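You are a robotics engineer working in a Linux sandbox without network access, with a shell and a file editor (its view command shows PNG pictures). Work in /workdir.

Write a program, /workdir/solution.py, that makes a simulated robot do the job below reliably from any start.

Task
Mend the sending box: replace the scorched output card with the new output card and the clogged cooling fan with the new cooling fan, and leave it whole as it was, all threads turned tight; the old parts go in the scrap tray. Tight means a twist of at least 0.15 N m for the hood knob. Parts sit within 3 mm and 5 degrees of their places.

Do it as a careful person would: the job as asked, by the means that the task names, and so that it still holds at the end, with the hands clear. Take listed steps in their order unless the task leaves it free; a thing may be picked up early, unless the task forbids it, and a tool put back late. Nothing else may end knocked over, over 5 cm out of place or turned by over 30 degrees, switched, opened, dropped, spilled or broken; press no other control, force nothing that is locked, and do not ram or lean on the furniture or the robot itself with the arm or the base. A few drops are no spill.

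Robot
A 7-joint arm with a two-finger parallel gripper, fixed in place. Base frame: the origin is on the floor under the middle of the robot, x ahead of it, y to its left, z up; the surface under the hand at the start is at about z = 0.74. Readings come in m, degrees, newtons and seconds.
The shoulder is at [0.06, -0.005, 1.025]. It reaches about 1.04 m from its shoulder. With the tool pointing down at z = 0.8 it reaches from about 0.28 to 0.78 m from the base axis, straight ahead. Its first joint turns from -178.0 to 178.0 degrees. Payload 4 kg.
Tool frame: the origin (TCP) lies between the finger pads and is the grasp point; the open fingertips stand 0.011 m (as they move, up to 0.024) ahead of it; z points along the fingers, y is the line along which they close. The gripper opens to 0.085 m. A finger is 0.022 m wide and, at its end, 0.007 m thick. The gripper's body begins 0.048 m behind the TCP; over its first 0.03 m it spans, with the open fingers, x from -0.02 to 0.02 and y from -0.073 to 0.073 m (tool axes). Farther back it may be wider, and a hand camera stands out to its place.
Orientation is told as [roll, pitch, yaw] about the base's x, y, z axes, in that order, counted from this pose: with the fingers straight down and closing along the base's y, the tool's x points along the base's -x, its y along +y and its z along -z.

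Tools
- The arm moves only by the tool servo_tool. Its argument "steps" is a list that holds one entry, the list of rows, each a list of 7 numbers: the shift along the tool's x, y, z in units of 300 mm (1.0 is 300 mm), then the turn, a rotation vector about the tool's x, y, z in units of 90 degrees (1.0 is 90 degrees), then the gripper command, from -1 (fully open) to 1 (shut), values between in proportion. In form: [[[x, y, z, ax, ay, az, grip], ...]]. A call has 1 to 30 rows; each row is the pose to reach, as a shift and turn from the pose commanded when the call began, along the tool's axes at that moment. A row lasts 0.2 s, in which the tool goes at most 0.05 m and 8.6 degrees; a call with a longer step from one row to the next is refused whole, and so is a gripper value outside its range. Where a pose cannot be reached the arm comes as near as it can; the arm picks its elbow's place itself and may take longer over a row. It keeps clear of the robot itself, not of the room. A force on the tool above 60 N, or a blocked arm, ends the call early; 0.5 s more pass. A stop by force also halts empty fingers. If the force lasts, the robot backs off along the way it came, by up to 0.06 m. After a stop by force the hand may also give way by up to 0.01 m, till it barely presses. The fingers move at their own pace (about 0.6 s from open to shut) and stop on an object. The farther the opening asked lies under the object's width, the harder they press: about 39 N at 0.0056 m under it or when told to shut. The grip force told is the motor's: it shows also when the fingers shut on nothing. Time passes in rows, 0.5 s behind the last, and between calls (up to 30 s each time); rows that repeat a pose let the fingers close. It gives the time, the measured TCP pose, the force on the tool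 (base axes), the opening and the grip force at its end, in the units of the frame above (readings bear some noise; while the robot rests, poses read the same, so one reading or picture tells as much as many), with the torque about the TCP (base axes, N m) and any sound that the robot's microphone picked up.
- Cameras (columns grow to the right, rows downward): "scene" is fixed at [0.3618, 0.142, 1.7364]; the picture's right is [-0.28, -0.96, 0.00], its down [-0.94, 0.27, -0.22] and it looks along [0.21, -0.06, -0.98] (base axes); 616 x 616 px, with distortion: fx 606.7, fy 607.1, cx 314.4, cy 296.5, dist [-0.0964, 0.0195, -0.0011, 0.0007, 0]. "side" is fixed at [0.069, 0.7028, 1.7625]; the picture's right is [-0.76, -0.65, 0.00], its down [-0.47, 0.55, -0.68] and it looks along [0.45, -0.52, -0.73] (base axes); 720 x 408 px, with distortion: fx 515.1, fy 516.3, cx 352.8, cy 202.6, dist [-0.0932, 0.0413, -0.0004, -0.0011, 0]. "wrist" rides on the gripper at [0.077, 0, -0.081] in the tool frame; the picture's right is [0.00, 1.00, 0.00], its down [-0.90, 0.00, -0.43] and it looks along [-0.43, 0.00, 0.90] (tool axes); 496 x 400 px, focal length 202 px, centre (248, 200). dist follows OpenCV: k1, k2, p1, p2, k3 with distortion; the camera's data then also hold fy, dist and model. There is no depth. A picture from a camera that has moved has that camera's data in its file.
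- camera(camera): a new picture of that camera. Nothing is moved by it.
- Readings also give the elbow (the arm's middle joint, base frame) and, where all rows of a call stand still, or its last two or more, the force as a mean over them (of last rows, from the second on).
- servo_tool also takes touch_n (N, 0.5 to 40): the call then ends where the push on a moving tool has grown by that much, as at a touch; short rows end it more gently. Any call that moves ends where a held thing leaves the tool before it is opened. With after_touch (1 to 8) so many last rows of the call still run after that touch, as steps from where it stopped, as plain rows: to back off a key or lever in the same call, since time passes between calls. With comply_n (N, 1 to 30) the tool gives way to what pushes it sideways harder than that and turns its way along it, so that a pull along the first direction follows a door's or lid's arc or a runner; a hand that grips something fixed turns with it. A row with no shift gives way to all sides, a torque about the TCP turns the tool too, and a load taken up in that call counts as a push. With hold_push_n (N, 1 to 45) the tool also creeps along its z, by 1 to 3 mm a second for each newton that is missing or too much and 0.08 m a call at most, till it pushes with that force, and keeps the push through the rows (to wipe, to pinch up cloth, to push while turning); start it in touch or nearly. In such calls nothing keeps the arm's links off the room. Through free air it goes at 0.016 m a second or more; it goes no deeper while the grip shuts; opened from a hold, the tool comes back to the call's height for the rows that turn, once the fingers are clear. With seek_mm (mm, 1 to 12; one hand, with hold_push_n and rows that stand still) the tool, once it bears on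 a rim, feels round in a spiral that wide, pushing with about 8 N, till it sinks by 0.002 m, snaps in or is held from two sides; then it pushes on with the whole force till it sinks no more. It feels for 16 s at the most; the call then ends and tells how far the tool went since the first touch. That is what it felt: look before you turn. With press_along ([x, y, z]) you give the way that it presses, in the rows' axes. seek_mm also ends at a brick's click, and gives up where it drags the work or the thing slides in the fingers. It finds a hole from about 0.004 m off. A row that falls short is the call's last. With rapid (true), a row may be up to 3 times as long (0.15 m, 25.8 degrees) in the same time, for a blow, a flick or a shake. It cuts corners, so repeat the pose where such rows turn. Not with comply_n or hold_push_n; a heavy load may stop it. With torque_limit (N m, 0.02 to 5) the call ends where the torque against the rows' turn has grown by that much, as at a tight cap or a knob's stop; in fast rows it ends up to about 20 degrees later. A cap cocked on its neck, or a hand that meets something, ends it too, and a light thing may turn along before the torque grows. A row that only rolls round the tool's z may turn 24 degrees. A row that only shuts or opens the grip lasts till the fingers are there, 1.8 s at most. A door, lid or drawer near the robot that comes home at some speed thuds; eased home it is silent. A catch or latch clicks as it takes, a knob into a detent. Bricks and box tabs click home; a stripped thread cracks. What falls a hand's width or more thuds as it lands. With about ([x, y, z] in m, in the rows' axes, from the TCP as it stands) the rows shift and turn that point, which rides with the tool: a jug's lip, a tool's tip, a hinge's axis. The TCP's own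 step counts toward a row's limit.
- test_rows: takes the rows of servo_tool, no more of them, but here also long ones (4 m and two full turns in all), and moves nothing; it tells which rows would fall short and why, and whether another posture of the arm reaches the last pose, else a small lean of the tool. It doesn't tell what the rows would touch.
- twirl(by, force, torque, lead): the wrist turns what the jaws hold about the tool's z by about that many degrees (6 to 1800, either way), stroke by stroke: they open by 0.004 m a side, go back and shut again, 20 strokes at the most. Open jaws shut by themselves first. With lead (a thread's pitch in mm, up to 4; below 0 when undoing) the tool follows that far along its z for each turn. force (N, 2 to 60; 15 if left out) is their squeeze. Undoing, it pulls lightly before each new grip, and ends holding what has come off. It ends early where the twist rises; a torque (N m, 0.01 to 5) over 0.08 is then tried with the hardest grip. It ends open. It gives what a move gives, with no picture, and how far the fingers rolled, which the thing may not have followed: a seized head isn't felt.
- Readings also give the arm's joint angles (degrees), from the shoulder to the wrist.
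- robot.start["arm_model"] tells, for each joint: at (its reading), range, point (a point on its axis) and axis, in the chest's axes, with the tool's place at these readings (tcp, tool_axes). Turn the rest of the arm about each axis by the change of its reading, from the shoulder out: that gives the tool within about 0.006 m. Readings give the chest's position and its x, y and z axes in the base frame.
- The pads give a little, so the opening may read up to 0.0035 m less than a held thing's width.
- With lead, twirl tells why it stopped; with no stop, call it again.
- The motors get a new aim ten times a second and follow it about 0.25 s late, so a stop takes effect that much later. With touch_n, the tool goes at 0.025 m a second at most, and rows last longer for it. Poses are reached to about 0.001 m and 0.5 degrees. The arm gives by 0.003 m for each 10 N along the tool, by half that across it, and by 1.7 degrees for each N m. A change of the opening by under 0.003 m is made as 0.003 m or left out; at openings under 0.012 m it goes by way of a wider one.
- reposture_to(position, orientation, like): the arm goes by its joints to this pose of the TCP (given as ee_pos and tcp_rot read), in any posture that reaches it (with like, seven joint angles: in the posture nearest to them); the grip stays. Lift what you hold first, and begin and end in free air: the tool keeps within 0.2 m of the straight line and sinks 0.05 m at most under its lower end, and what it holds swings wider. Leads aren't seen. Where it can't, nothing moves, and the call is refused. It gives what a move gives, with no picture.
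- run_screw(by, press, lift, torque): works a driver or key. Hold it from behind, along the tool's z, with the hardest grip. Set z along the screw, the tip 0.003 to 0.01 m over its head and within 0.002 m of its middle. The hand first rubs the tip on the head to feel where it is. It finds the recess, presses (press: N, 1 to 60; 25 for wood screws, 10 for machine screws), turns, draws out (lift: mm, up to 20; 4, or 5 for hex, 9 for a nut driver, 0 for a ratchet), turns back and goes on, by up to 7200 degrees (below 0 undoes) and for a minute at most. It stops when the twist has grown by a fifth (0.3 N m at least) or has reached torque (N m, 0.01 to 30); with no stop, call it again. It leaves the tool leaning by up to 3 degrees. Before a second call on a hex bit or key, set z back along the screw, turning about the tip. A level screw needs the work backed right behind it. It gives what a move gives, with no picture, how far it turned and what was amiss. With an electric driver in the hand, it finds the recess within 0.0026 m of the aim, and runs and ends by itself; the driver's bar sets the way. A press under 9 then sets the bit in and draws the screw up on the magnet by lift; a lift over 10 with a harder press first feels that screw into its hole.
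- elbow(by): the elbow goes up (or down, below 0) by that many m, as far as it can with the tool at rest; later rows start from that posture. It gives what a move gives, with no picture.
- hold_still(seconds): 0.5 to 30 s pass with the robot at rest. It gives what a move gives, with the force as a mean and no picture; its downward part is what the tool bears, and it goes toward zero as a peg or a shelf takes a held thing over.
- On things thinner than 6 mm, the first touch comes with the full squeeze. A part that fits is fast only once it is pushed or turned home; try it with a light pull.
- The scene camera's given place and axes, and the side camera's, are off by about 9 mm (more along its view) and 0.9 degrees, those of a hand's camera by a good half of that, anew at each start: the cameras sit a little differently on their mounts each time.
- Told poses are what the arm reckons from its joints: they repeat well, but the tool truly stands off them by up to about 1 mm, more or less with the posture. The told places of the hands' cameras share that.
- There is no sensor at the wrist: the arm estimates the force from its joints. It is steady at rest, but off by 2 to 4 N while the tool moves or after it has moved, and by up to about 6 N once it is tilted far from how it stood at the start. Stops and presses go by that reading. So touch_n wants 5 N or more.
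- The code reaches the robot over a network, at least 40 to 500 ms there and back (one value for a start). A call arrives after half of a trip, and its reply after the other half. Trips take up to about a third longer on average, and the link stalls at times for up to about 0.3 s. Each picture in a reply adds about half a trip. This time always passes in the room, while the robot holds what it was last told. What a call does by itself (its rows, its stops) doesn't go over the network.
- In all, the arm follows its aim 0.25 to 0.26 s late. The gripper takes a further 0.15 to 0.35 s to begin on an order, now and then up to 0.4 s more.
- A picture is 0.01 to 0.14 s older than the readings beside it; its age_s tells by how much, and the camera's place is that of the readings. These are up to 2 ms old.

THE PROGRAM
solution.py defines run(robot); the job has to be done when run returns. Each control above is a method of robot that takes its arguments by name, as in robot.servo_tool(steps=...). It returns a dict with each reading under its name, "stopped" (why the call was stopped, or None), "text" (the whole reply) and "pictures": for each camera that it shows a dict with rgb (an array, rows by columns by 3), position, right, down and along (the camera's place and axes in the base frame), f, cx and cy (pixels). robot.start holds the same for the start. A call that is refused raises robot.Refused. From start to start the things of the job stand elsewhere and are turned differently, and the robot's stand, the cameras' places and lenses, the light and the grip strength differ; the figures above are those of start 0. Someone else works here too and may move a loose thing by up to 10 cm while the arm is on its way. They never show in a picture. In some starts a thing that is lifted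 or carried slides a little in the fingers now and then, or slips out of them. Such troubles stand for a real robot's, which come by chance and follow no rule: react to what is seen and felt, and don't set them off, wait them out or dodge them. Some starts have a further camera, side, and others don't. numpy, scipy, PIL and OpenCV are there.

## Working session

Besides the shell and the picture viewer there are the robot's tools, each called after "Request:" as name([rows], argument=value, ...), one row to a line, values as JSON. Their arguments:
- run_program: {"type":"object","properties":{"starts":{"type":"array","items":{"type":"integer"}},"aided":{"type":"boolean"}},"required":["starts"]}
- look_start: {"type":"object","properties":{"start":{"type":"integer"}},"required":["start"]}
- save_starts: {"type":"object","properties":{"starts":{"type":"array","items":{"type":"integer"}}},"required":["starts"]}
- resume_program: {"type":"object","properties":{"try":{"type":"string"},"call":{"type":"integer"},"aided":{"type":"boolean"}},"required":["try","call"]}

Start 0 reads:
time_s: 0.0
ee_pos: [0.4454, -0.1135, 1.0988]
tcp_rot: [0.0, 0.0, 0.0]
ft_force: [0.1, 0.1, 0.0]
torque: [-0.02, 0.0, -0.02]
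width: 0.0851
grip_force: 0.2
joint angles: [-2.3, 12.1, 18.4, 83.4, -3.8, 85.1, -159.3]
elbow: [0.1501, -0.0089, 1.4361]
chest position: [-0.0001, -0.0002, 1.0247]
chest axes: [[1.0, 0.0004, 0.0], [-0.0004, 1.0, 0.0], [0.0, 0.0, 1.0]]
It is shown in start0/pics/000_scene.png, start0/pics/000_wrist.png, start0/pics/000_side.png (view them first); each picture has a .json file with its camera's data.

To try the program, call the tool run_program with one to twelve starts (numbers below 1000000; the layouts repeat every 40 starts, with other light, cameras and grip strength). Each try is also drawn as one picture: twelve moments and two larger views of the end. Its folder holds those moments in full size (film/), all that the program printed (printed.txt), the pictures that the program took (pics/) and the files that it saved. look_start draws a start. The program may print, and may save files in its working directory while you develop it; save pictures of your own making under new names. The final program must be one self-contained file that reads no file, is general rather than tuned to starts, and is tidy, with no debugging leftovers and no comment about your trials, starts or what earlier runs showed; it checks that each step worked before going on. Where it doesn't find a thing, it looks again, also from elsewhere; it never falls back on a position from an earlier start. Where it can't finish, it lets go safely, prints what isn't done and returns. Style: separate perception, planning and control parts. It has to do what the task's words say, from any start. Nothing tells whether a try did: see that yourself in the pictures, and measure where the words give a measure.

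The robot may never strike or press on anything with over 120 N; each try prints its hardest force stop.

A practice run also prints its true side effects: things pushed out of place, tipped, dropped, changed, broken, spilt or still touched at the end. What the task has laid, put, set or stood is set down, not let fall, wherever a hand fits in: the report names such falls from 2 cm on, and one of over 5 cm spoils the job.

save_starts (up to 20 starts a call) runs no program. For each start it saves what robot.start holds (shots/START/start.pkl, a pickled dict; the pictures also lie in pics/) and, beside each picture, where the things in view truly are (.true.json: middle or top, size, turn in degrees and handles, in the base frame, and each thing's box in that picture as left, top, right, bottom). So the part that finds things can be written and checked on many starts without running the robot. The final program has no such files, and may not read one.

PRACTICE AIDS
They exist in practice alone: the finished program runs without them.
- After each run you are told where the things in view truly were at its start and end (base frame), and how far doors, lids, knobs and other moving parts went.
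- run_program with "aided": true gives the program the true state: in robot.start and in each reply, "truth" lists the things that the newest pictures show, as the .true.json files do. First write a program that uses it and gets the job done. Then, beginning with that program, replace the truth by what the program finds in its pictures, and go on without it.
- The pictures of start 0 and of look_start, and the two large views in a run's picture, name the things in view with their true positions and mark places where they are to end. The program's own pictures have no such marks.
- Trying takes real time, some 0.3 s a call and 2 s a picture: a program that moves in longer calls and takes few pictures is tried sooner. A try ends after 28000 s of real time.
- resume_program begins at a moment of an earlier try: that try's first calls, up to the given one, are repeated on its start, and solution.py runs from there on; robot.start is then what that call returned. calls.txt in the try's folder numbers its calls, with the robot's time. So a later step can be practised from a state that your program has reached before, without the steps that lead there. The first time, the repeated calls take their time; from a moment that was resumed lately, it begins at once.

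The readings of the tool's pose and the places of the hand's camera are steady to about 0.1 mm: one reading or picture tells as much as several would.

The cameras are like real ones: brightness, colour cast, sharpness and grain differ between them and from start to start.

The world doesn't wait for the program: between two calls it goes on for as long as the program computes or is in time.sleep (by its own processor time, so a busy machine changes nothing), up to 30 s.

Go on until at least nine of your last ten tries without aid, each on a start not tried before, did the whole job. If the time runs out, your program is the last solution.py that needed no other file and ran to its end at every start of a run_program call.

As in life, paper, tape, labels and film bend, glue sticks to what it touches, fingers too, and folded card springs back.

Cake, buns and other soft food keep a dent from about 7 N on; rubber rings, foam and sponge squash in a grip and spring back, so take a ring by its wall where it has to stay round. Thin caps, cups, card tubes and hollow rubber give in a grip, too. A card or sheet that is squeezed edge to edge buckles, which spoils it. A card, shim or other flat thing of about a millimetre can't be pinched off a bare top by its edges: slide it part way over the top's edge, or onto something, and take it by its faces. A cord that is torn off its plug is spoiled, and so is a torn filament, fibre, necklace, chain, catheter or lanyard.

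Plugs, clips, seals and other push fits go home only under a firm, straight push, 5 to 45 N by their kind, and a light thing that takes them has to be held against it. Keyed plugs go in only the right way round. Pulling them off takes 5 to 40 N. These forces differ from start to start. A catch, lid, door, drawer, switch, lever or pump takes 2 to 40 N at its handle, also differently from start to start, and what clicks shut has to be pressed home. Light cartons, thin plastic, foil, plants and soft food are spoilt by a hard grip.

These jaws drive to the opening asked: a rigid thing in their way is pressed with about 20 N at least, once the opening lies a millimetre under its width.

```bash
cd /workdir; ls -laR . | head -50; cat start0/pics/*.json; nproc; free -g; python3 -c "import cv2, numpy, scipy, sys; print(cv2.__version__, numpy.__version__, scipy.__version__, sys.version)"
```

```text
.:
total 16
drwxr-xr-x  4 agent agent 4096 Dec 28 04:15 .
drwxr-xr-x 22 root  root  4096 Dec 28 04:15 ..
drwxr-xr-x  2 agent agent 4096 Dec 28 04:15 pics
drwxr-xr-x  3 agent agent 4096 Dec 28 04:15 start0

./pics:
total 8
drwxr-xr-x 2 agent agent 4096 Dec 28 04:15 .
drwxr-xr-x 4 agent agent 4096 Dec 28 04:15 ..

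./start0:
total 12
drwxr-xr-x 3 agent agent 4096 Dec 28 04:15 .
drwxr-xr-x 4 agent agent 4096 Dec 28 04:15 ..
drwxr-xr-x 2 agent agent 4096 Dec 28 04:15 pics

./start0/pics:
total 1240
drwxr-xr-x 2 agent agent   4096 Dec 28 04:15 .
drwxr-xr-x 3 agent agent   4096 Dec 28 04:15 ..
-rw-r--r-- 1 agent agent    275 Jan  1  1970 000_scene.json
-rw-r--r-- 1 agent agent 557028 Jan  1  1970 000_scene.png
-rw-r--r-- 1 agent agent    278 Jan  1  1970 000_side.json
-rw-r--r-- 1 agent agent 388176 Jan  1  1970 000_side.png
-rw-r--r-- 1 agent agent    194 Jan  1  1970 000_wrist.json
-rw-r--r-- 1 agent agent 300169 Jan  1  1970 000_wrist.png
{"position": [0.3618, 0.142, 1.7364], "right": [-0.2801, -0.96, 0.0], "down": [-0.9366, 0.2733, -0.2193], "along": [0.2105, -0.0614, -0.9757], "f": 606.7, "cx": 314.4, "cy": 296.5, "fy": 607.1, "dist": [-0.0964, 0.0195, -0.0011, 0.0007, 0], "model": "radial", "age_s": 0.086}{"position": [0.069, 0.7028, 1.7625], "right": [-0.7595, -0.6505, 0.0], "down": [-0.4742, 0.5538, -0.6844], "along": [0.4452, -0.5198, -0.7291], "f": 515.1, "cx": 352.8, "cy": 202.6, "fy": 516.3, "dist": [-0.0932, 0.0413, -0.0004, -0.0011, 0], "model": "radial", "age_s": 0.112}{"position": [0.3693, -0.113, 1.1795], "right": [0.0002, 1.0, 0.001], "down": [0.9022, -0.0006, 0.4313], "along": [0.4313, 0.0008, -0.9022], "f": 202.2, "cx": 248.0, "cy": 200.0, "age_s": 0.025}2
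               total        used        free      shared  buff/cache   available
Mem:               3           0           3           0           0           3
Swap:              0           0           0
4.12.0 2.3.5 1.16.1 3.13.15 (main, Aug  5 2026, 12:25:43) [GCC 15.3.0]
```

View /workdir/start0/pics/000_scene.png

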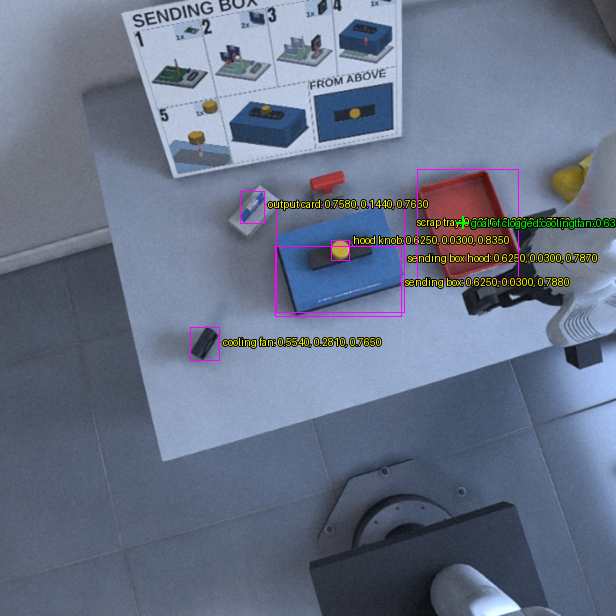

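View /workdir/start0/pics/000_wrist.png

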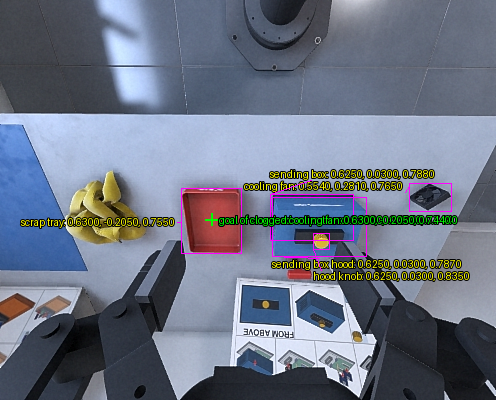

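View /workdir/start0/pics/000_side.png

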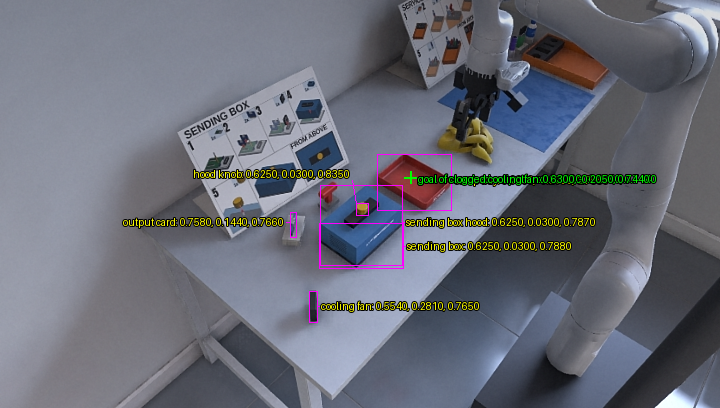

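Request:
save_starts(starts=[0,1,2,3,4,5,6,7,8,9,10,11,12,13,14,15,16,17,18,19])

```text
shots/0: start.pkl, pics/000_scene.true.json, pics/000_wrist.true.json, pics/000_side.true.json
shots/1: start.pkl, pics/000_scene.true.json, pics/000_wrist.true.json, pics/000_side.true.json
shots/2: start.pkl, pics/000_scene.true.json, pics/000_wrist.true.json, pics/000_side.true.json
shots/3: start.pkl, pics/000_scene.true.json, pics/000_wrist.true.json, pics/000_side.true.json
shots/4: start.pkl, pics/000_scene.true.json, pics/000_wrist.true.json, pics/000_side.true.json
shots/5: start.pkl, pics/000_scene.true.json, pics/000_wrist.true.json, pics/000_side.true.json
shots/6: start.pkl, pics/000_scene.true.json, pics/000_wrist.true.json, pics/000_side.true.json
shots/7: start.pkl, pics/000_scene.true.json, pics/000_wrist.true.json, pics/000_side.true.json
shots/8: start.pkl, pics/000_scene.true.json, pics/000_wrist.true.json, pics/000_side.true.json
shots/9: start.pkl, pics/000_scene.true.json, pics/000_wrist.true.json, pics/000_side.true.json
shots/10: start.pkl, pics/000_scene.true.json, pics/000_wrist.true.json, pics/000_side.true.json
shots/11: start.pkl, pics/000_scene.true.json, pics/000_wrist.true.json, pics/000_side.true.json
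shots/12: start.pkl, pics/000_scene.true.json, pics/000_wrist.true.json, pics/000_side.true.json
shots/13: start.pkl, pics/000_scene.true.json, pics/000_wrist.true.json, pics/000_side.true.json
shots/14: start.pkl, pics/000_scene.true.json, pics/000_wrist.true.json, pics/000_side.true.json
shots/15: start.pkl, pics/000_scene.true.json, pics/000_wrist.true.json, pics/000_side.true.json
shots/16: start.pkl, pics/000_scene.true.json, pics/000_wrist.true.json, pics/000_side.true.json
shots/17: start.pkl, pics/000_scene.true.json, pics/000_wrist.true.json, pics/000_side.true.json
shots/18: start.pkl, pics/000_scene.true.json, pics/000_wrist.true.json, pics/000_side.true.json
shots/19: start.pkl, pics/000_scene.true.json, pics/000_wrist.true.json, pics/000_side.true.json
```

```bash
cd /workdir; ls -R shots/0; for c in scene wrist side; do python3 -m json.tool --compact shots/0/pics/000_$c.true.json; done; python3 -c "
import pickle
d=pickle.load(open('shots/0/start.pkl','rb'))
for k,v in d.items():
    if k=='pictures':
        for c,p in v.items(): print(c,{kk:(vv if kk!='rgb' else vv.shape) for kk,vv in p.items()})
    else: print(k,':',v)
"
```

```text
shots/0:
pics
start.pkl

shots/0/pics:
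000_scene.json
000_scene.png
000_scene.true.json
000_side.json
000_side.png
000_side.true.json
000_wrist.json
000_wrist.png
000_wrist.true.json
{"time_s":0.0,"things":[{"name":"cooling fan","centre":[0.554,0.281,0.765],"size":[0.015,0.05,0.05],"yaw":44.0,"tilt":0,"foot_top_z":[0.74,0.79],"box":[190,327,219,360]},{"name":"sending box hood","centre":[0.625,0.03,0.787],"size":[0.18,0.12,0.08],"yaw":-90.0,"tilt":0,"foot_top_z":[0.747,0.827],"box":[276,206,404,312]},{"name":"output card","centre":[0.758,0.144,0.766],"size":[0.056,0.008,0.045],"yaw":-56.0,"tilt":1,"foot_top_z":[0.744,0.789],"box":[240,191,264,223]},{"name":"hood knob","centre":[0.625,0.03,0.835],"size":[0.028,0.028,0.017],"yaw":-90.0,"tilt":0,"foot_top_z":[0.827,0.844],"box":[331,240,349,260]},{"name":"scrap tray","top":[0.63,-0.205,0.744],"size":[0.124,0.164],"yaw":-90.0},{"name":"scrap tray","centre":[0.63,-0.205,0.755],"size":[0.13,0.17,0.03],"yaw":-90.0,"tilt":0,"foot_top_z":[0.74,0.77],"box":[417,169,518,281]},{"name":"sending box","centre":[0.625,0.03,0.788],"size":[0.188,0.128,0.096],"yaw":-90.0,"tilt":0,"foot_top_z":[0.74,0.836],"box":[275,246,401,316]}]}
{"time_s":0.0,"things":[{"name":"cooling fan","centre":[0.554,0.281,0.765],"size":[0.015,0.05,0.05],"yaw":44.0,"tilt":0,"foot_top_z":[0.74,0.79],"box":[409,183,451,211]},{"name":"sending box hood","centre":[0.625,0.03,0.787],"size":[0.18,0.12,0.08],"yaw":-90.0,"tilt":0,"foot_top_z":[0.747,0.827],"box":[272,197,366,256]},{"name":"output card","centre":[0.758,0.144,0.766],"size":[0.056,0.008,0.045],"yaw":-56.0,"tilt":1,"foot_top_z":[0.744,0.789]},{"name":"hood knob","centre":[0.625,0.03,0.835],"size":[0.028,0.028,0.017],"yaw":-90.0,"tilt":0,"foot_top_z":[0.827,0.844],"box":[313,233,329,249]},{"name":"scrap tray","top":[0.63,-0.205,0.744],"size":[0.124,0.164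],"yaw":-90.0},{"name":"scrap tray","centre":[0.63,-0.205,0.755],"size":[0.13,0.17,0.03],"yaw":-90.0,"tilt":0,"foot_top_z":[0.74,0.77],"box":[181,188,241,253]},{"name":"sending box","centre":[0.625,0.03,0.788],"size":[0.188,0.128,0.096],"yaw":-90.0,"tilt":0,"foot_top_z":[0.74,0.836],"box":[270,194,353,240]}]}
{"time_s":0.0,"things":[{"name":"cooling fan","centre":[0.554,0.281,0.765],"size":[0.015,0.05,0.05],"yaw":44.0,"tilt":0,"foot_top_z":[0.74,0.79],"box":[309,291,317,322]},{"name":"sending box hood","centre":[0.625,0.03,0.787],"size":[0.18,0.12,0.08],"yaw":-90.0,"tilt":0,"foot_top_z":[0.747,0.827],"box":[320,185,402,265]},{"name":"output card","centre":[0.758,0.144,0.766],"size":[0.056,0.008,0.045],"yaw":-56.0,"tilt":1,"foot_top_z":[0.744,0.789],"box":[290,212,296,237]},{"name":"hood knob","centre":[0.625,0.03,0.835],"size":[0.028,0.028,0.017],"yaw":-90.0,"tilt":0,"foot_top_z":[0.827,0.844],"box":[356,203,368,215]},{"name":"scrap tray","top":[0.63,-0.205,0.744],"size":[0.124,0.164],"yaw":-90.0},{"name":"scrap tray","centre":[0.63,-0.205,0.755],"size":[0.13,0.17,0.03],"yaw":-90.0,"tilt":0,"foot_top_z":[0.74,0.77],"box":[377,154,451,210]},{"name":"sending box","centre":[0.625,0.03,0.788],"size":[0.188,0.128,0.096],"yaw":-90.0,"tilt":0,"foot_top_z":[0.74,0.836],"box":[319,223,403,268]}]}
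stopped : None
text : time_s: 0.0
ee_pos: [0.4454, -0.1135, 1.0988]
tcp_rot: [0.0, 0.0, 0.0]
ft_force: [0.1, 0.1, 0.0]
torque: [-0.02, 0.0, -0.02]
width: 0.0851
grip_force: 0.2
joint angles: [-2.3, 12.1, 18.4, 83.4, -3.8, 85.1, -159.3]
elbow: [0.1501, -0.0089, 1.4361]
chest position: [-0.0001, -0.0002, 1.0247]
chest axes: [[1.0, 0.0004, 0.0], [-0.0004, 1.0, 0.0], [0.0, 0.0, 1.0]]
time_s : 0.0
ee_pos : [0.4454, -0.1135, 1.0988]
tcp_rot : [0.0, 0.0, 0.0]
ft_force : [0.1, 0.1, 0.0]
torque : [-0.02, 0.0, -0.02]
width : 0.0851
grip_force : 0.2
joint angles : [-2.3, 12.1, 18.4, 83.4, -3.8, 85.1, -159.3]
elbow : [0.1501, -0.0089, 1.4361]
chest position : [-0.0001, -0.0002, 1.0247]
chest axes : [[1.0, 0.0004, 0.0], [-0.0004, 1.0, 0.0], [0.0, 0.0, 1.0]]
scene {'position': array([0.3618, 0.142 , 1.7364]), 'right': array([-0.2801, -0.96  ,  0.    ]), 'down': array([-0.9366,  0.2733, -0.2193]), 'along': array([ 0.2105, -0.0614, -0.9757]), 'f': 606.7, 'cx': 314.4, 'cy': 296.5, 'fy': 607.1, 'dist': array([-0.0964,  0.0195, -0.0011,  0.0007,  0.    ]), 'model': 'radial', 'age_s': 0.086, 'rgb': (616, 616, 3)}
wrist {'position': array([ 0.3693, -0.113 ,  1.1795]), 'right': array([2.e-04, 1.e+00, 1.e-03]), 'down': array([ 9.022e-01, -6.000e-04,  4.313e-01]), 'along': array([ 4.313e-01,  8.000e-04, -9.022e-01]), 'f': 202.2, 'cx': 248.0, 'cy': 200.0, 'age_s': 0.025, 'rgb': (400, 496, 3)}
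side {'position': array([0.069 , 0.7028, 1.7625]), 'right': array([-0.7595, -0.6505,  0.    ]), 'down': array([-0.4742,  0.5538, -0.6844]), 'along': array([ 0.4452, -0.5198, -0.7291]), 'f': 515.1, 'cx': 352.8, 'cy': 202.6, 'fy': 516.3, 'dist': array([-0.0932,  0.0413, -0.0004, -0.0011,  0.    ]), 'model': 'radial', 'age_s': 0.112, 'rgb': (408, 720, 3)}
arm_model : {'at': [-2.31, 12.12, 18.45, 83.42, -3.84, 85.08, -159.3], 'range': [[-175.0, 175.0], [-126.0, 126.0], [-175.0, 175.0], [2.0, 145.0], [-175.0, 175.0], [-117.0, 117.0], [-175.0, 175.0]], 'point': [[0.06, 0.0, -0.1284], [0.0598, -0.0054, 0.0], [0.1037, -0.0135, 0.2057], [0.15, -0.0093, 0.411], [0.3465, -0.0768, 0.3927], [0.4452, -0.114, 0.3836], [0.4453, -0.1138, 0.2161]], 'axis': [[0.0, 0.0, 1.0], [0.0404, 0.9992, 0.0], [-0.2097, 0.0085, -0.9777], [0.3474, 0.9353, -0.0664], [-0.932, 0.3523, 0.0858], [0.3536, 0.9354, 0.0002], [-0.0001, -0.0002, 1.0]], 'slides': [False, False, False, False, False, False, False], 'tcp': [0.4453, -0.1137, 0.0741], 'tool_axes': [[-1.0, 0.0002, -0.0001], [0.0002, 1.0, 0.0002], [0.0001, 0.0002, -1.0]]}
```

Request:
save_starts(starts=[20,21,22,23,24,25,26,27,28,29,30,31,32,33,34,35,36,37,38,39])

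```text
shots/20: start.pkl, pics/000_scene.true.json, pics/000_wrist.true.json, pics/000_side.true.json
shots/21: start.pkl, pics/000_scene.true.json, pics/000_wrist.true.json, pics/000_side.true.json
shots/22: start.pkl, pics/000_scene.true.json, pics/000_wrist.true.json, pics/000_side.true.json
shots/23: start.pkl, pics/000_scene.true.json, pics/000_wrist.true.json, pics/000_side.true.json
shots/24: start.pkl, pics/000_scene.true.json, pics/000_wrist.true.json, pics/000_side.true.json
shots/25: start.pkl, pics/000_scene.true.json, pics/000_wrist.true.json, pics/000_side.true.json
shots/26: start.pkl, pics/000_scene.true.json, pics/000_wrist.true.json, pics/000_side.true.json
shots/27: start.pkl, pics/000_scene.true.json, pics/000_wrist.true.json, pics/000_side.true.json
shots/28: start.pkl, pics/000_scene.true.json, pics/000_wrist.true.json, pics/000_side.true.json
shots/29: start.pkl, pics/000_scene.true.json, pics/000_wrist.true.json, pics/000_side.true.json
shots/30: start.pkl, pics/000_scene.true.json, pics/000_wrist.true.json, pics/000_side.true.json
shots/31: start.pkl, pics/000_scene.true.json, pics/000_wrist.true.json, pics/000_side.true.json
shots/32: start.pkl, pics/000_scene.true.json, pics/000_wrist.true.json, pics/000_side.true.json
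shots/33: start.pkl, pics/000_scene.true.json, pics/000_wrist.true.json, pics/000_side.true.json
shots/34: start.pkl, pics/000_scene.true.json, pics/000_wrist.true.json, pics/000_side.true.json
shots/35: start.pkl, pics/000_scene.true.json, pics/000_wrist.true.json, pics/000_side.true.json
shots/36: start.pkl, pics/000_scene.true.json, pics/000_wrist.true.json, pics/000_side.true.json
shots/37: start.pkl, pics/000_scene.true.json, pics/000_wrist.true.json, pics/000_side.true.json
shots/38: start.pkl, pics/000_scene.true.json, pics/000_wrist.true.json, pics/000_side.true.json
shots/39: start.pkl, pics/000_scene.true.json, pics/000_wrist.true.json, pics/000_side.true.json
```

```bash
cd /workdir; mkdir -p tmp; cat > tmp/summ.py <<'E'
import json,pickle,numpy as np,cv2
for s in range(40):
    th={}
    for c in ['scene','wrist','side']:
        try: t=json.load(open(f'shots/{s}/pics/000_{c}.true.json'))
        except: continue
        for x in t['things']:
            if 'centre' in x: th[x['name']]=x
    d=pickle.load(open(f'shots/{s}/start.pkl','rb'))
    print(s,d['ee_pos'],d['tcp_rot'],{c:p['rgb'].shape[:2] for c,p in d['pictures'].items()}, d['pictures']['scene']['position'])
    for n in sorted(th): 
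        x=th[n]; print('     ',n,x['centre'],x['size'],x['yaw'],x['tilt'])
E
python3 tmp/summ.py | head -200
```

```text
0 [0.4454, -0.1135, 1.0988] [0.0, 0.0, 0.0] {'scene': (616, 616), 'wrist': (400, 496), 'side': (408, 720)} [0.3618 0.142  1.7364]
      cooling fan [0.554, 0.281, 0.765] [0.015, 0.05, 0.05] 44.0 0
      hood knob [0.625, 0.03, 0.835] [0.028, 0.028, 0.017] -90.0 0
      output card [0.758, 0.144, 0.766] [0.056, 0.008, 0.045] -56.0 1
      scrap tray [0.63, -0.205, 0.755] [0.13, 0.17, 0.03] -90.0 0
      sending box [0.625, 0.03, 0.788] [0.188, 0.128, 0.096] -90.0 0
      sending box hood [0.625, 0.03, 0.787] [0.18, 0.12, 0.08] -90.0 0
1 [0.5317, -0.1125, 1.0188] [0.2, -0.1, 0.2] {'scene': (616, 616), 'wrist': (400, 496), 'side': (408, 720)} [ 0.6961 -0.1188  1.7012]Traceback (most recent call last):
  File "/workdir/tmp/summ.py", line 12, in <module>
    x=th[n]; print('     ',n,x['centre'],x['size'],x['yaw'],x['tilt'])
                                         ~^^^^^^^^
KeyError: 'size'
```

```bash
cd /workdir; cat > tmp/mont.py <<'E'
import pickle,numpy as np,cv2
for k in range(0,40,8):
    ims=[]
    for s in range(k,k+8):
        d=pickle.load(open(f'shots/{s}/start.pkl','rb'))
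        im=cv2.resize(d['pictures']['scene']['rgb'][:,:,::-1],(500,500),interpolation=cv2.INTER_AREA)
        cv2.putText(im,str(s),(5,490),0,1,(0,255,255),2)
        ims.append(im)
    cv2.imwrite(f'tmp/m{k}.png',np.vstack([np.hstack(ims[:4]),np.hstack(ims[4:])]))
E
python3 tmp/mont.py
```

```text
(no output)
```

View /workdir/tmp/m0.png

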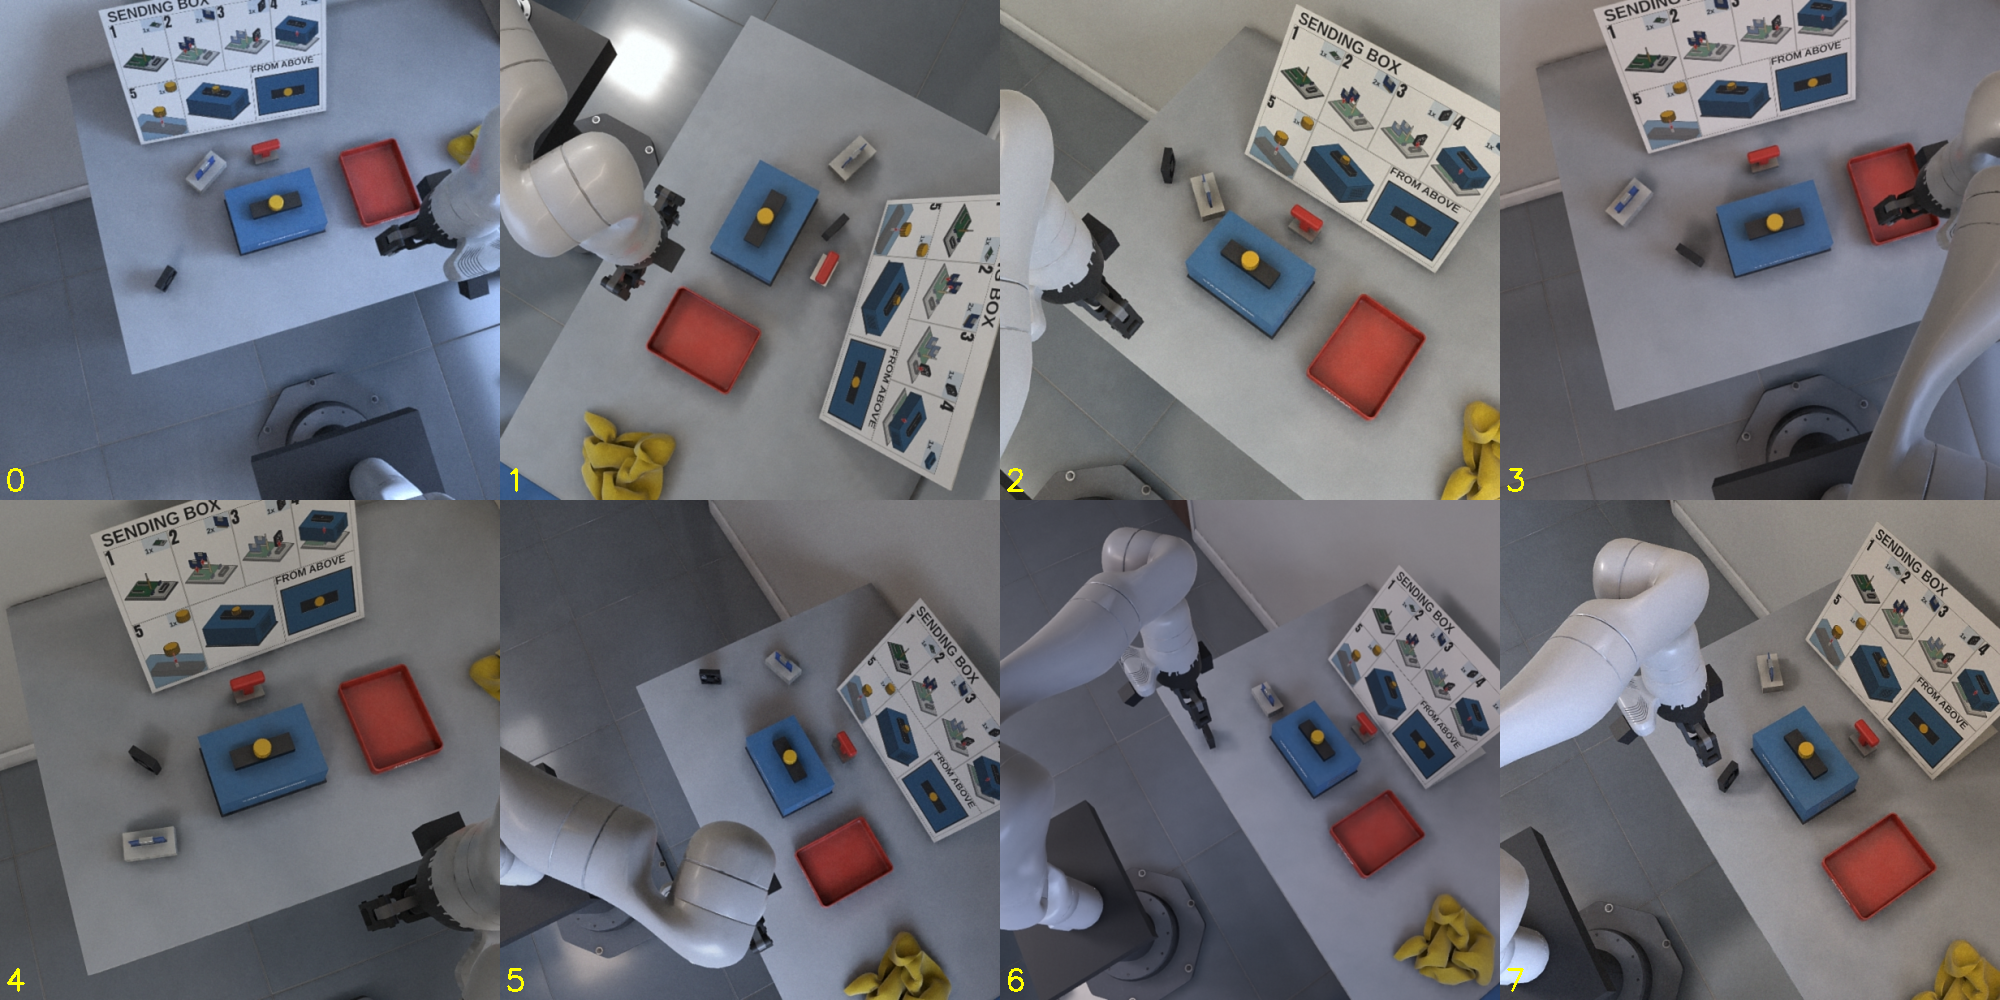

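```bash
cd /workdir; cat > tmp/summ.py <<'E'
import json,pickle,numpy as np,cv2
names=set()
for s in range(40):
    th={}
    for c in ['scene','wrist','side']:
        try: t=json.load(open(f'shots/{s}/pics/000_{c}.true.json'))
        except: continue
        for x in t['things']:
            names.add(x['name'])
            if 'centre' in x and ('size' in x or x['name'] not in th): th[x['name']]=x
    d=pickle.load(open(f'shots/{s}/start.pkl','rb'))
    g=lambda n:(f"{th[n]['centre']} {th[n].get('yaw')}" if n in th else None)
    print(s,d['ee_pos'],'box',g('sending box'),'tray',g('scrap tray'),'card',g('output card'),'fan',g('cooling fan'))
print(names)
E
python3 tmp/summ.py | head -200; cat shots/1/pics/000_scene.true.json
```

```text
0 [0.4454, -0.1135, 1.0988] box [0.625, 0.03, 0.788] -90.0 tray [0.63, -0.205, 0.755] -90.0 card [0.758, 0.144, 0.766] -56.0 fan [0.554, 0.281, 0.765] 44.0
1 [0.5317, -0.1125, 1.0188] box [0.625, 0.03, 0.788] -90.0 tray [0.63, -0.205, 0.755] -90.0 card [0.708, 0.222, 0.766] -108.0 fan [0.74, 0.087, 0.765] 163.0
2 [0.459, 0.0329, 1.0695] box [0.675, -0.02, 0.788] -90.0 tray None card [0.754, 0.141, 0.766] -126.0 fan [0.756, 0.237, 0.765] 122.0
3 [0.5039, -0.203, 1.0173] box [0.575, -0.02, 0.788] -90.0 tray [0.58, -0.255, 0.755] -90.0 card [0.705, 0.226, 0.766] -55.0 fan [0.572, 0.14, 0.765] -50.0
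4 [0.445, -0.0418, 1.1138] box None tray None card [0.656, 0.247, 0.766] -101.0 fan [0.791, 0.216, 0.765] 128.0
5 [0.4684, -0.2842, 1.0482] box [0.675, -0.07, 0.788] -90.0 tray [0.68, -0.305, 0.755] -90.0 card [0.792, 0.17, 0.766] -73.0 fan [0.617, 0.221, 0.765] -119.0
6 [0.4379, 0.1328, 1.0491] box [0.675, 0.03, 0.788] -90.0 tray None card [0.663, 0.211, 0.766] -93.0 fan [0.485, 0.196, 0.765] -8.0
7 [0.4848, 0.0759, 1.0244] box [0.675, 0.03, 0.788] -90.0 tray [0.68, -0.205, 0.755] -90.0 card [0.744, 0.254, 0.766] -114.0 fan [0.54, 0.089, 0.765] -66.0
8 [0.4492, -0.0987, 1.1091] box [0.625, 0.03, 0.788] -90.0 tray [0.63, -0.205, 0.755] -90.0 card [0.786, 0.217, 0.766] -92.0 fan [0.459, 0.087, 0.765] -29.0
9 [0.3793, 0.2605, 1.0302] box [0.625, 0.03, 0.788] -90.0 tray None card [0.6, 0.26, 0.766] -54.0 fan [0.709, 0.238, 0.765] 99.0
10 [0.4537, -0.0705, 1.1182] box [0.575, -0.07, 0.788] -90.0 tray None card [0.524, 0.137, 0.766] -83.0 fan [0.39, -0.066, 0.765] -63.0
11 [0.3524, 0.3458, 1.0358] box [0.421, 0.322, 0.788] -45.0 tray [0.59, 0.159, 0.755] -45.0 card [0.388, 0.592, 0.766] -55.0 fan [0.255, 0.387, 0.765] -10.0
12 [0.4017, -0.223, 1.0988] box None tray [0.63, -0.255, 0.755] -90.0 card [0.545, 0.225, 0.766] -117.0 fan [0.731, 0.202, 0.765] -95.0
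13 [0.4387, -0.289, 1.0777] box [0.675, -0.12, 0.788] -90.0 tray [0.68, -0.355, 0.755] -90.0 card [0.701, 0.065, 0.766] -100.0 fan [0.515, -0.026, 0.765] 126.0
14 [0.4367, -0.1447, 1.1197] box None tray None card [0.69, 0.223, 0.766] -69.0 fan [0.805, 0.214, 0.765] 24.0
15 [0.5136, -0.1781, 1.0353] box [0.675, -0.07, 0.788] -90.0 tray [0.68, -0.305, 0.755] -90.0 card [0.732, 0.148, 0.766] -80.0 fan [0.602, 0.055, 0.765] 95.0
16 [0.4428, -0.1232, 1.0634] box [0.675, -0.07, 0.788] -90.0 tray [0.68, -0.305, 0.755] -90.0 card [0.694, 0.182, 0.766] -103.0 fan [0.802, 0.112, 0.765] -145.0
17 [0.4371, 0.1428, 1.0742] box [0.725, 0.03, 0.788] -90.0 tray None card [0.824, 0.198, 0.766] -80.0 fan [0.635, 0.167, 0.765] 79.0
18 [0.4334, -0.1526, 1.1069] box [0.625, -0.07, 0.788] -90.0 tray [0.63, -0.305, 0.755] -90.0 card [0.583, 0.114, 0.766] -93.0 fan [0.651, 0.247, 0.765] 102.0
19 [0.4641, 0.0209, 1.1201] box [0.575, -0.12, 0.788] -90.0 tray None card [0.671, 0.084, 0.766] -91.0 fan [0.497, 0.105, 0.765] -85.0
20 [0.4801, 0.2545, 1.0185] box [0.575, -0.02, 0.788] -90.0 tray None card [0.594, 0.17, 0.766] -68.0 fan [0.711, 0.168, 0.765] 97.0
21 [0.3785, 0.3299, 1.0124] box None tray None card [0.718, 0.236, 0.766] -119.0 fan [0.47, 0.189, 0.765] 39.0
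22 [0.4296, -0.1646, 1.0933] box None tray [0.68, -0.155, 0.755] -90.0 card [0.756, 0.291, 0.766] -61.0 fan [0.537, 0.105, 0.765] 100.0
23 [0.4427, -0.2109, 1.0652] box None tray [0.68, -0.155, 0.755] -90.0 card [0.748, 0.34, 0.766] -124.0 fan [0.539, 0.315, 0.765] -47.0
24 [0.2565, 0.2749, 1.1074] box None tray None card [0.69, 0.237, 0.766] -89.0 fan [0.405, 0.157, 0.765] 145.0
25 [0.4496, -0.1673, 1.045] box [0.725, -0.02, 0.788] -90.0 tray [0.73, -0.255, 0.755] -90.0 card [0.667, 0.207, 0.766] -83.0 fan [0.733, 0.126, 0.765] -114.0
26 [0.4477, -0.1033, 1.0802] box [0.625, -0.07, 0.788] -90.0 tray [0.63, -0.305, 0.755] -90.0 card [0.539, 0.16, 0.766] -100.0 fan [0.508, -0.057, 0.765] -102.0
27 [0.3105, 0.3389, 1.095] box None tray None card [0.736, 0.261, 0.766] -121.0 fan [0.631, 0.297, 0.765] 74.0
28 [0.4258, -0.2975, 1.0188] box None tray [0.63, -0.155, 0.755] -90.0 card [0.567, 0.244, 0.766] -111.0 fan [0.772, 0.378, 0.765] 45.0
29 [0.4519, 0.0834, 1.1098] box None tray None card [0.827, 0.205, 0.766] -82.0 fan [0.73, 0.138, 0.765] -137.0
30 [0.3471, 0.3016, 1.0297] box None tray None card [0.869, 0.271, 0.766] -90.0 fan [0.666, 0.333, 0.765] 75.0
31 [0.4577, 0.0432, 1.1161] box [0.575, -0.02, 0.788] -90.0 tray None card [0.553, 0.171, 0.766] -103.0 fan [0.417, 0.168, 0.765] 141.0
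32 [0.47, -0.2735, 1.0304] box None tray [0.73, -0.155, 0.755] -90.0 card [0.686, 0.262, 0.766] -84.0 fan [0.837, 0.278, 0.765] -143.0
33 [0.2775, 0.254, 1.1123] box None tray None card [0.59, 0.334, 0.766] -105.0 fan [0.489, 0.145, 0.765] -148.0
34 [0.4965, 0.0191, 1.0304] box [0.675, -0.02, 0.788] -90.0 tray [0.68, -0.255, 0.755] -90.0 card [0.834, 0.117, 0.766] -76.0 fan [0.663, 0.266, 0.765] 65.0
35 [0.4746, 0.0096, 1.0655] box [0.725, -0.07, 0.788] -90.0 tray None card [0.727, 0.19, 0.766] -91.0 fan [0.782, 0.12, 0.765] 20.0
36 [0.4598, 0.0154, 1.0666] box [0.625, 0.03, 0.788] -90.0 tray [0.63, -0.205, 0.755] -90.0 card [0.7, 0.192, 0.766] -82.0 fan [0.537, 0.227, 0.765] 74.0
37 [0.4583, 0.0401, 1.1145] box None tray None card [0.639, 0.172, 0.766] -77.0 fan [0.715, 0.125, 0.765] 133.0
38 [0.3866, 0.326, 1.0201] box [0.575, 0.08, 0.788] -90.0 tray None card [0.495, 0.246, 0.766] -63.0 fan [0.478, 0.088, 0.765] 13.0
39 [0.4334, -0.1533, 1.0502] box [0.675, -0.02, 0.788] -90.0 tray [0.68, -0.255, 0.755] -90.0 card [0.584, 0.152, 0.766] -91.0 fan [0.662, 0.168, 0.765] 64.0
{'sending box', 'output card', 'module puller', 'cloth', 'sending box hood', 'cooling fan', 'sending box leaflet', 'hood knob', 'spares holder', 'scrap tray'}
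{"time_s": 0.0, "things": [{"name": "cooling fan", "centre": [0.74, 0.087, 0.765], "size": [0.015, 0.05, 0.05], "yaw": 163.0, "tilt": 0, "foot_top_z": [0.74, 0.79], "box": [396, 262, 431, 297]}, {"name": "sending box hood", "centre": [0.625, 0.03, 0.787], "size": [0.18, 0.12, 0.08], "yaw": -90.0, "tilt": 0, "foot_top_z": [0.747, 0.827], "box": [258, 197, 394, 350]}, {"name": "output card", "centre": [0.708, 0.222, 0.766], "size": [0.056, 0.008, 0.045], "yaw": -108.0, "tilt": 1, "foot_top_z": [0.744, 0.789], "box": [421, 177, 452, 207]}, {"name": "hood knob", "centre": [0.625, 0.03, 0.835], "size": [0.028, 0.028, 0.017], "yaw": -90.0, "tilt": 0, "foot_top_z": [0.827, 0.844], "box": [317, 256, 337, 278]}, {"name": "scrap tray", "top": [0.63, -0.205, 0.744], "size": [0.124, 0.164], "yaw": -90.0}, {"name": "scrap tray", "centre": [0.63, -0.205, 0.755], "size": [0.13, 0.17, 0.03], "yaw": -90.0, "tilt": 0, "foot_top_z": [0.74, 0.77], "box": [179, 352, 321, 486]}, {"name": "sending box", "centre": [0.625, 0.03, 0.788], "size": [0.188, 0.128, 0.096], "yaw": -90.0, "tilt": 0, "foot_top_z": [0.74, 0.836], "box": [259, 244, 392, 354]}, {"name": "module puller", "centre": [0.76, 0.01, 0.772], "size": [0.032, 0.06, 0.064], "yaw": 180.0, "tilt": 0, "foot_top_z": [0.74, 0.804], "box": [381, 310, 418, 354]}, {"name": "cloth", "centre": [0.612, -0.471, 0.762], "corners": [[0.505, -0.424, 0.745], [0.619, -0.565, 0.753], [0.689, -0.521, 0.763], [0.667, -0.385, 0.744]], "top_z": 0.799, "own_corners": [[0.505, -0.424, 0.745], [0.555, -0.495, 0.741], [0.656, -0.557, 0.741], [0.617, -0.411, 0.742]], "lies_open": 0.23, "box": [98, 507, 218, 624]}]}
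```

```bash
cd /workdir; cat > tmp/summ.py <<'E'
import json,pickle,numpy as np,cv2
names=set()
def load(s):
    th={}
    for c in ['scene','wrist','side']:
        try: t=json.load(open(f'shots/{s}/pics/000_{c}.true.json'))
        except: continue
        for x in t['things']:
            if 'centre' in x and ('size' in x or x['name'] not in th): th[x['name']]=x
    return th
if __name__=='__main__':
  for s in range(40):
    th=load(s)
    d=pickle.load(open(f'shots/{s}/start.pkl','rb'))
    h=th['sending box hood']; a=np.radians(h['yaw']+90); R=np.array([[np.cos(a),np.sin(a)],[-np.sin(a),np.cos(a)]])
    def g(n):
        if n not in th: return '-'
        p=R@(np.array(th[n]['centre'][:2])-h['centre'][:2])
        return f"({p[0]:.3f},{p[1]:.3f}) {th[n].get('yaw',0)-h['yaw']:.0f}"
    print(s,h['centre'],h['yaw'],'tray',g('scrap tray'),'card',g('output card'),'fan',g('cooling fan'),'pull',g('module puller'),'leaf',g('sending box leaflet'),'hold',g('spares holder'), list(d['pictures']))
  for s in range(40):
    th=load(s)
    for n in ['sending box leaflet','spares holder']:
        if n in th and n not in names: print(th[n]); names.add(n)
E
python3 tmp/summ.py | head -200
```

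```text
0 [0.625, 0.03, 0.787] -90.0 tray (0.005,-0.235) 0 card (0.133,0.114) 34 fan (-0.071,0.251) 134 pull - leaf - hold - ['scene', 'wrist', 'side']
1 [0.625, 0.03, 0.787] -90.0 tray (0.005,-0.235) 0 card (0.083,0.192) -18 fan (0.115,0.057) 253 pull (0.135,-0.020) 270 leaf - hold - ['scene', 'wrist', 'side']
2 [0.675, -0.02, 0.787] -90.0 tray - card (0.079,0.161) -36 fan (0.081,0.257) 212 pull - leaf - hold (0.079,0.161) -36 ['scene', 'wrist', 'side']
3 [0.575, -0.02, 0.787] -90.0 tray (0.005,-0.235) 0 card (0.130,0.246) 35 fan (-0.003,0.160) 40 pull (0.135,-0.020) 270 leaf (0.309,-0.022) -1 hold - ['scene', 'wrist', 'side']
4 [0.725, 0.03, 0.787] -90.0 tray - card (-0.069,0.217) -11 fan (0.066,0.186) 218 pull - leaf - hold - ['scene', 'wrist', 'side']
5 [0.675, -0.07, 0.787] -90.0 tray (0.005,-0.235) 0 card (0.117,0.240) 17 fan (-0.058,0.291) -29 pull - leaf - hold - ['scene', 'wrist', 'side']
6 [0.675, 0.03, 0.787] -90.0 tray - card (-0.012,0.181) -3 fan (-0.190,0.166) 82 pull - leaf - hold (-0.013,0.181) -3 ['scene', 'wrist', 'side']
7 [0.675, 0.03, 0.787] -90.0 tray (0.005,-0.235) 0 card (0.069,0.224) -24 fan (-0.135,0.059) 24 pull (0.135,-0.020) 270 leaf - hold (0.068,0.224) -24 ['scene', 'wrist', 'side']
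8 [0.625, 0.03, 0.787] -90.0 tray (0.005,-0.235) 0 card (0.161,0.187) -2 fan (-0.166,0.057) 61 pull - leaf - hold - ['scene', 'wrist', 'side']
9 [0.625, 0.03, 0.787] -90.0 tray - card (-0.025,0.230) 36 fan (0.084,0.208) 189 pull - leaf - hold (-0.025,0.230) 36 ['scene', 'wrist', 'side']
10 [0.575, -0.07, 0.787] -90.0 tray - card (-0.051,0.207) 7 fan (-0.185,0.004) 27 pull (0.135,-0.020) 270 leaf - hold (-0.052,0.207) 7 ['scene', 'wrist', 'side']
11 [0.421, 0.322, 0.787] -45.0 tray (0.004,-0.235) 0 card (0.168,0.214) -10 fan (-0.071,0.163) 35 pull (0.134,-0.020) -90 leaf (0.283,-0.096) 2 hold (0.168,0.214) -10 ['scene', 'wrist', 'side']
12 [0.625, -0.02, 0.787] -90.0 tray (0.005,-0.235) 0 card (-0.080,0.245) -27 fan (0.106,0.222) -5 pull - leaf - hold - ['scene', 'wrist', 'side']
13 [0.675, -0.12, 0.787] -90.0 tray (0.005,-0.235) 0 card (0.026,0.185) -10 fan (-0.160,0.094) 216 pull - leaf - hold - ['scene', 'wrist', 'side']
14 [0.725, 0.03, 0.787] -90.0 tray - card (-0.035,0.193) 21 fan (0.080,0.184) 114 pull - leaf - hold - ['scene', 'wrist', 'side']
15 [0.675, -0.07, 0.787] -90.0 tray (0.005,-0.235) 0 card (0.057,0.218) 10 fan (-0.073,0.125) 185 pull (0.135,-0.020) 270 leaf - hold - ['scene', 'wrist', 'side']
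16 [0.675, -0.07, 0.787] -90.0 tray (0.005,-0.235) 0 card (0.019,0.252) -13 fan (0.127,0.182) -55 pull - leaf - hold - ['scene', 'wrist', 'side']
17 [0.725, 0.03, 0.787] -90.0 tray - card (0.099,0.168) 10 fan (-0.090,0.137) 169 pull - leaf - hold - ['scene', 'wrist', 'side']
18 [0.625, -0.07, 0.787] -90.0 tray (0.005,-0.235) 0 card (-0.042,0.184) -3 fan (0.026,0.317) 192 pull - leaf - hold - ['scene', 'wrist', 'side']
19 [0.575, -0.12, 0.787] -90.0 tray - card (0.096,0.204) -1 fan (-0.078,0.225) 5 pull - leaf - hold (0.096,0.204) -1 ['scene', 'wrist', 'side']
20 [0.575, -0.02, 0.787] -90.0 tray - card (0.019,0.190) 22 fan (0.136,0.188) 187 pull (0.135,-0.020) 270 leaf - hold (0.018,0.190) 22 ['scene', 'wrist', 'side']
21 [0.625, 0.03, 0.787] -90.0 tray - card (0.093,0.206) -29 fan (-0.155,0.159) 129 pull - leaf - hold (0.092,0.206) -29 ['scene', 'wrist', 'side']
22 [0.675, 0.08, 0.787] -90.0 tray (0.005,-0.235) 0 card (0.081,0.211) 29 fan (-0.138,0.025) 190 pull - leaf - hold - ['scene', 'wrist', 'side']
23 [0.675, 0.08, 0.787] -90.0 tray (0.005,-0.235) 0 card (0.073,0.260) -34 fan (-0.136,0.235) 43 pull - leaf - hold - ['scene', 'wrist', 'side']
24 [0.575, 0.03, 0.787] -90.0 tray - card (0.115,0.207) 1 fan (-0.170,0.127) 235 pull - leaf - hold - ['scene', 'wrist', 'side']
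25 [0.725, -0.02, 0.787] -90.0 tray (0.005,-0.235) 0 card (-0.058,0.227) 7 fan (0.008,0.146) -24 pull - leaf - hold - ['scene', 'wrist', 'side']
26 [0.625, -0.07, 0.787] -90.0 tray (0.005,-0.235) 0 card (-0.086,0.230) -10 fan (-0.117,0.013) -12 pull (0.135,-0.020) 270 leaf - hold (-0.087,0.230) -10 ['scene', 'wrist', 'side']
27 [0.625, 0.08, 0.787] -90.0 tray - card (0.111,0.181) -31 fan (0.006,0.217) 164 pull - leaf - hold - ['scene', 'wrist', 'side']
28 [0.625, 0.08, 0.787] -90.0 tray (0.005,-0.235) 0 card (-0.058,0.164) -21 fan (0.147,0.298) 135 pull - leaf - hold - ['scene', 'wrist', 'side']
29 [0.725, -0.02, 0.787] -90.0 tray - card (0.102,0.225) 8 fan (0.005,0.158) -47 pull - leaf - hold - ['scene', 'wrist', 'side']
30 [0.725, 0.08, 0.787] -90.0 tray - card (0.144,0.191) 0 fan (-0.059,0.253) 165 pull - leaf - hold - ['scene', 'wrist', 'side']
31 [0.575, -0.02, 0.787] -90.0 tray - card (-0.022,0.191) -13 fan (-0.158,0.188) 231 pull (0.135,-0.020) 270 leaf - hold (-0.023,0.191) -13 ['scene', 'wrist', 'side']
32 [0.725, 0.08, 0.787] -90.0 tray (0.005,-0.235) 0 card (-0.039,0.182) 6 fan (0.112,0.198) -53 pull - leaf - hold - ['scene', 'wrist', 'side']
33 [0.675, 0.08, 0.787] -90.0 tray - card (-0.085,0.254) -15 fan (-0.186,0.065) -58 pull - leaf - hold - ['scene', 'wrist', 'side']
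34 [0.675, -0.02, 0.787] -90.0 tray (0.005,-0.235) 0 card (0.159,0.137) 14 fan (-0.012,0.286) 155 pull (0.135,-0.020) 270 leaf - hold (0.158,0.137) 14 ['scene', 'wrist', 'side']
35 [0.725, -0.07, 0.787] -90.0 tray - card (0.002,0.260) -1 fan (0.057,0.190) 110 pull - leaf - hold (0.001,0.260) -1 ['scene', 'wrist', 'side']
36 [0.625, 0.03, 0.787] -90.0 tray (0.005,-0.235) 0 card (0.075,0.162) 8 fan (-0.088,0.197) 164 pull (0.135,-0.020) 270 leaf - hold (0.075,0.162) 8 ['scene', 'wrist', 'side']
37 [0.725, -0.07, 0.787] -90.0 tray - card (-0.086,0.242) 13 fan (-0.010,0.195) 223 pull - leaf - hold (-0.087,0.242) 13 ['scene', 'wrist', 'side']
38 [0.575, 0.08, 0.787] -90.0 tray - card (-0.080,0.166) 27 fan (-0.097,0.008) 103 pull - leaf - hold (-0.081,0.166) 27 ['scene', 'wrist', 'side']
39 [0.675, -0.02, 0.787] -90.0 tray (0.005,-0.235) 0 card (-0.091,0.172) -1 fan (-0.013,0.188) 154 pull - leaf - hold - ['scene', 'wrist', 'side']
{'name': 'spares holder', 'centre': [0.754, 0.141, 0.751], 'size': [0.084, 0.044, 0.022], 'yaw': -126.0, 'tilt': 0, 'foot_top_z': [0.74, 0.762], 'box': [230, 280, 285, 321]}
{'name': 'sending box leaflet', 'centre': [0.884, -0.042, 0.873], 'size': [0.42, 0.193, 0.265], 'yaw': -91.0, 'tilt': 0, 'foot_top_z': [0.74, 1.005], 'box': [62, 61, 283, 311]}
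```

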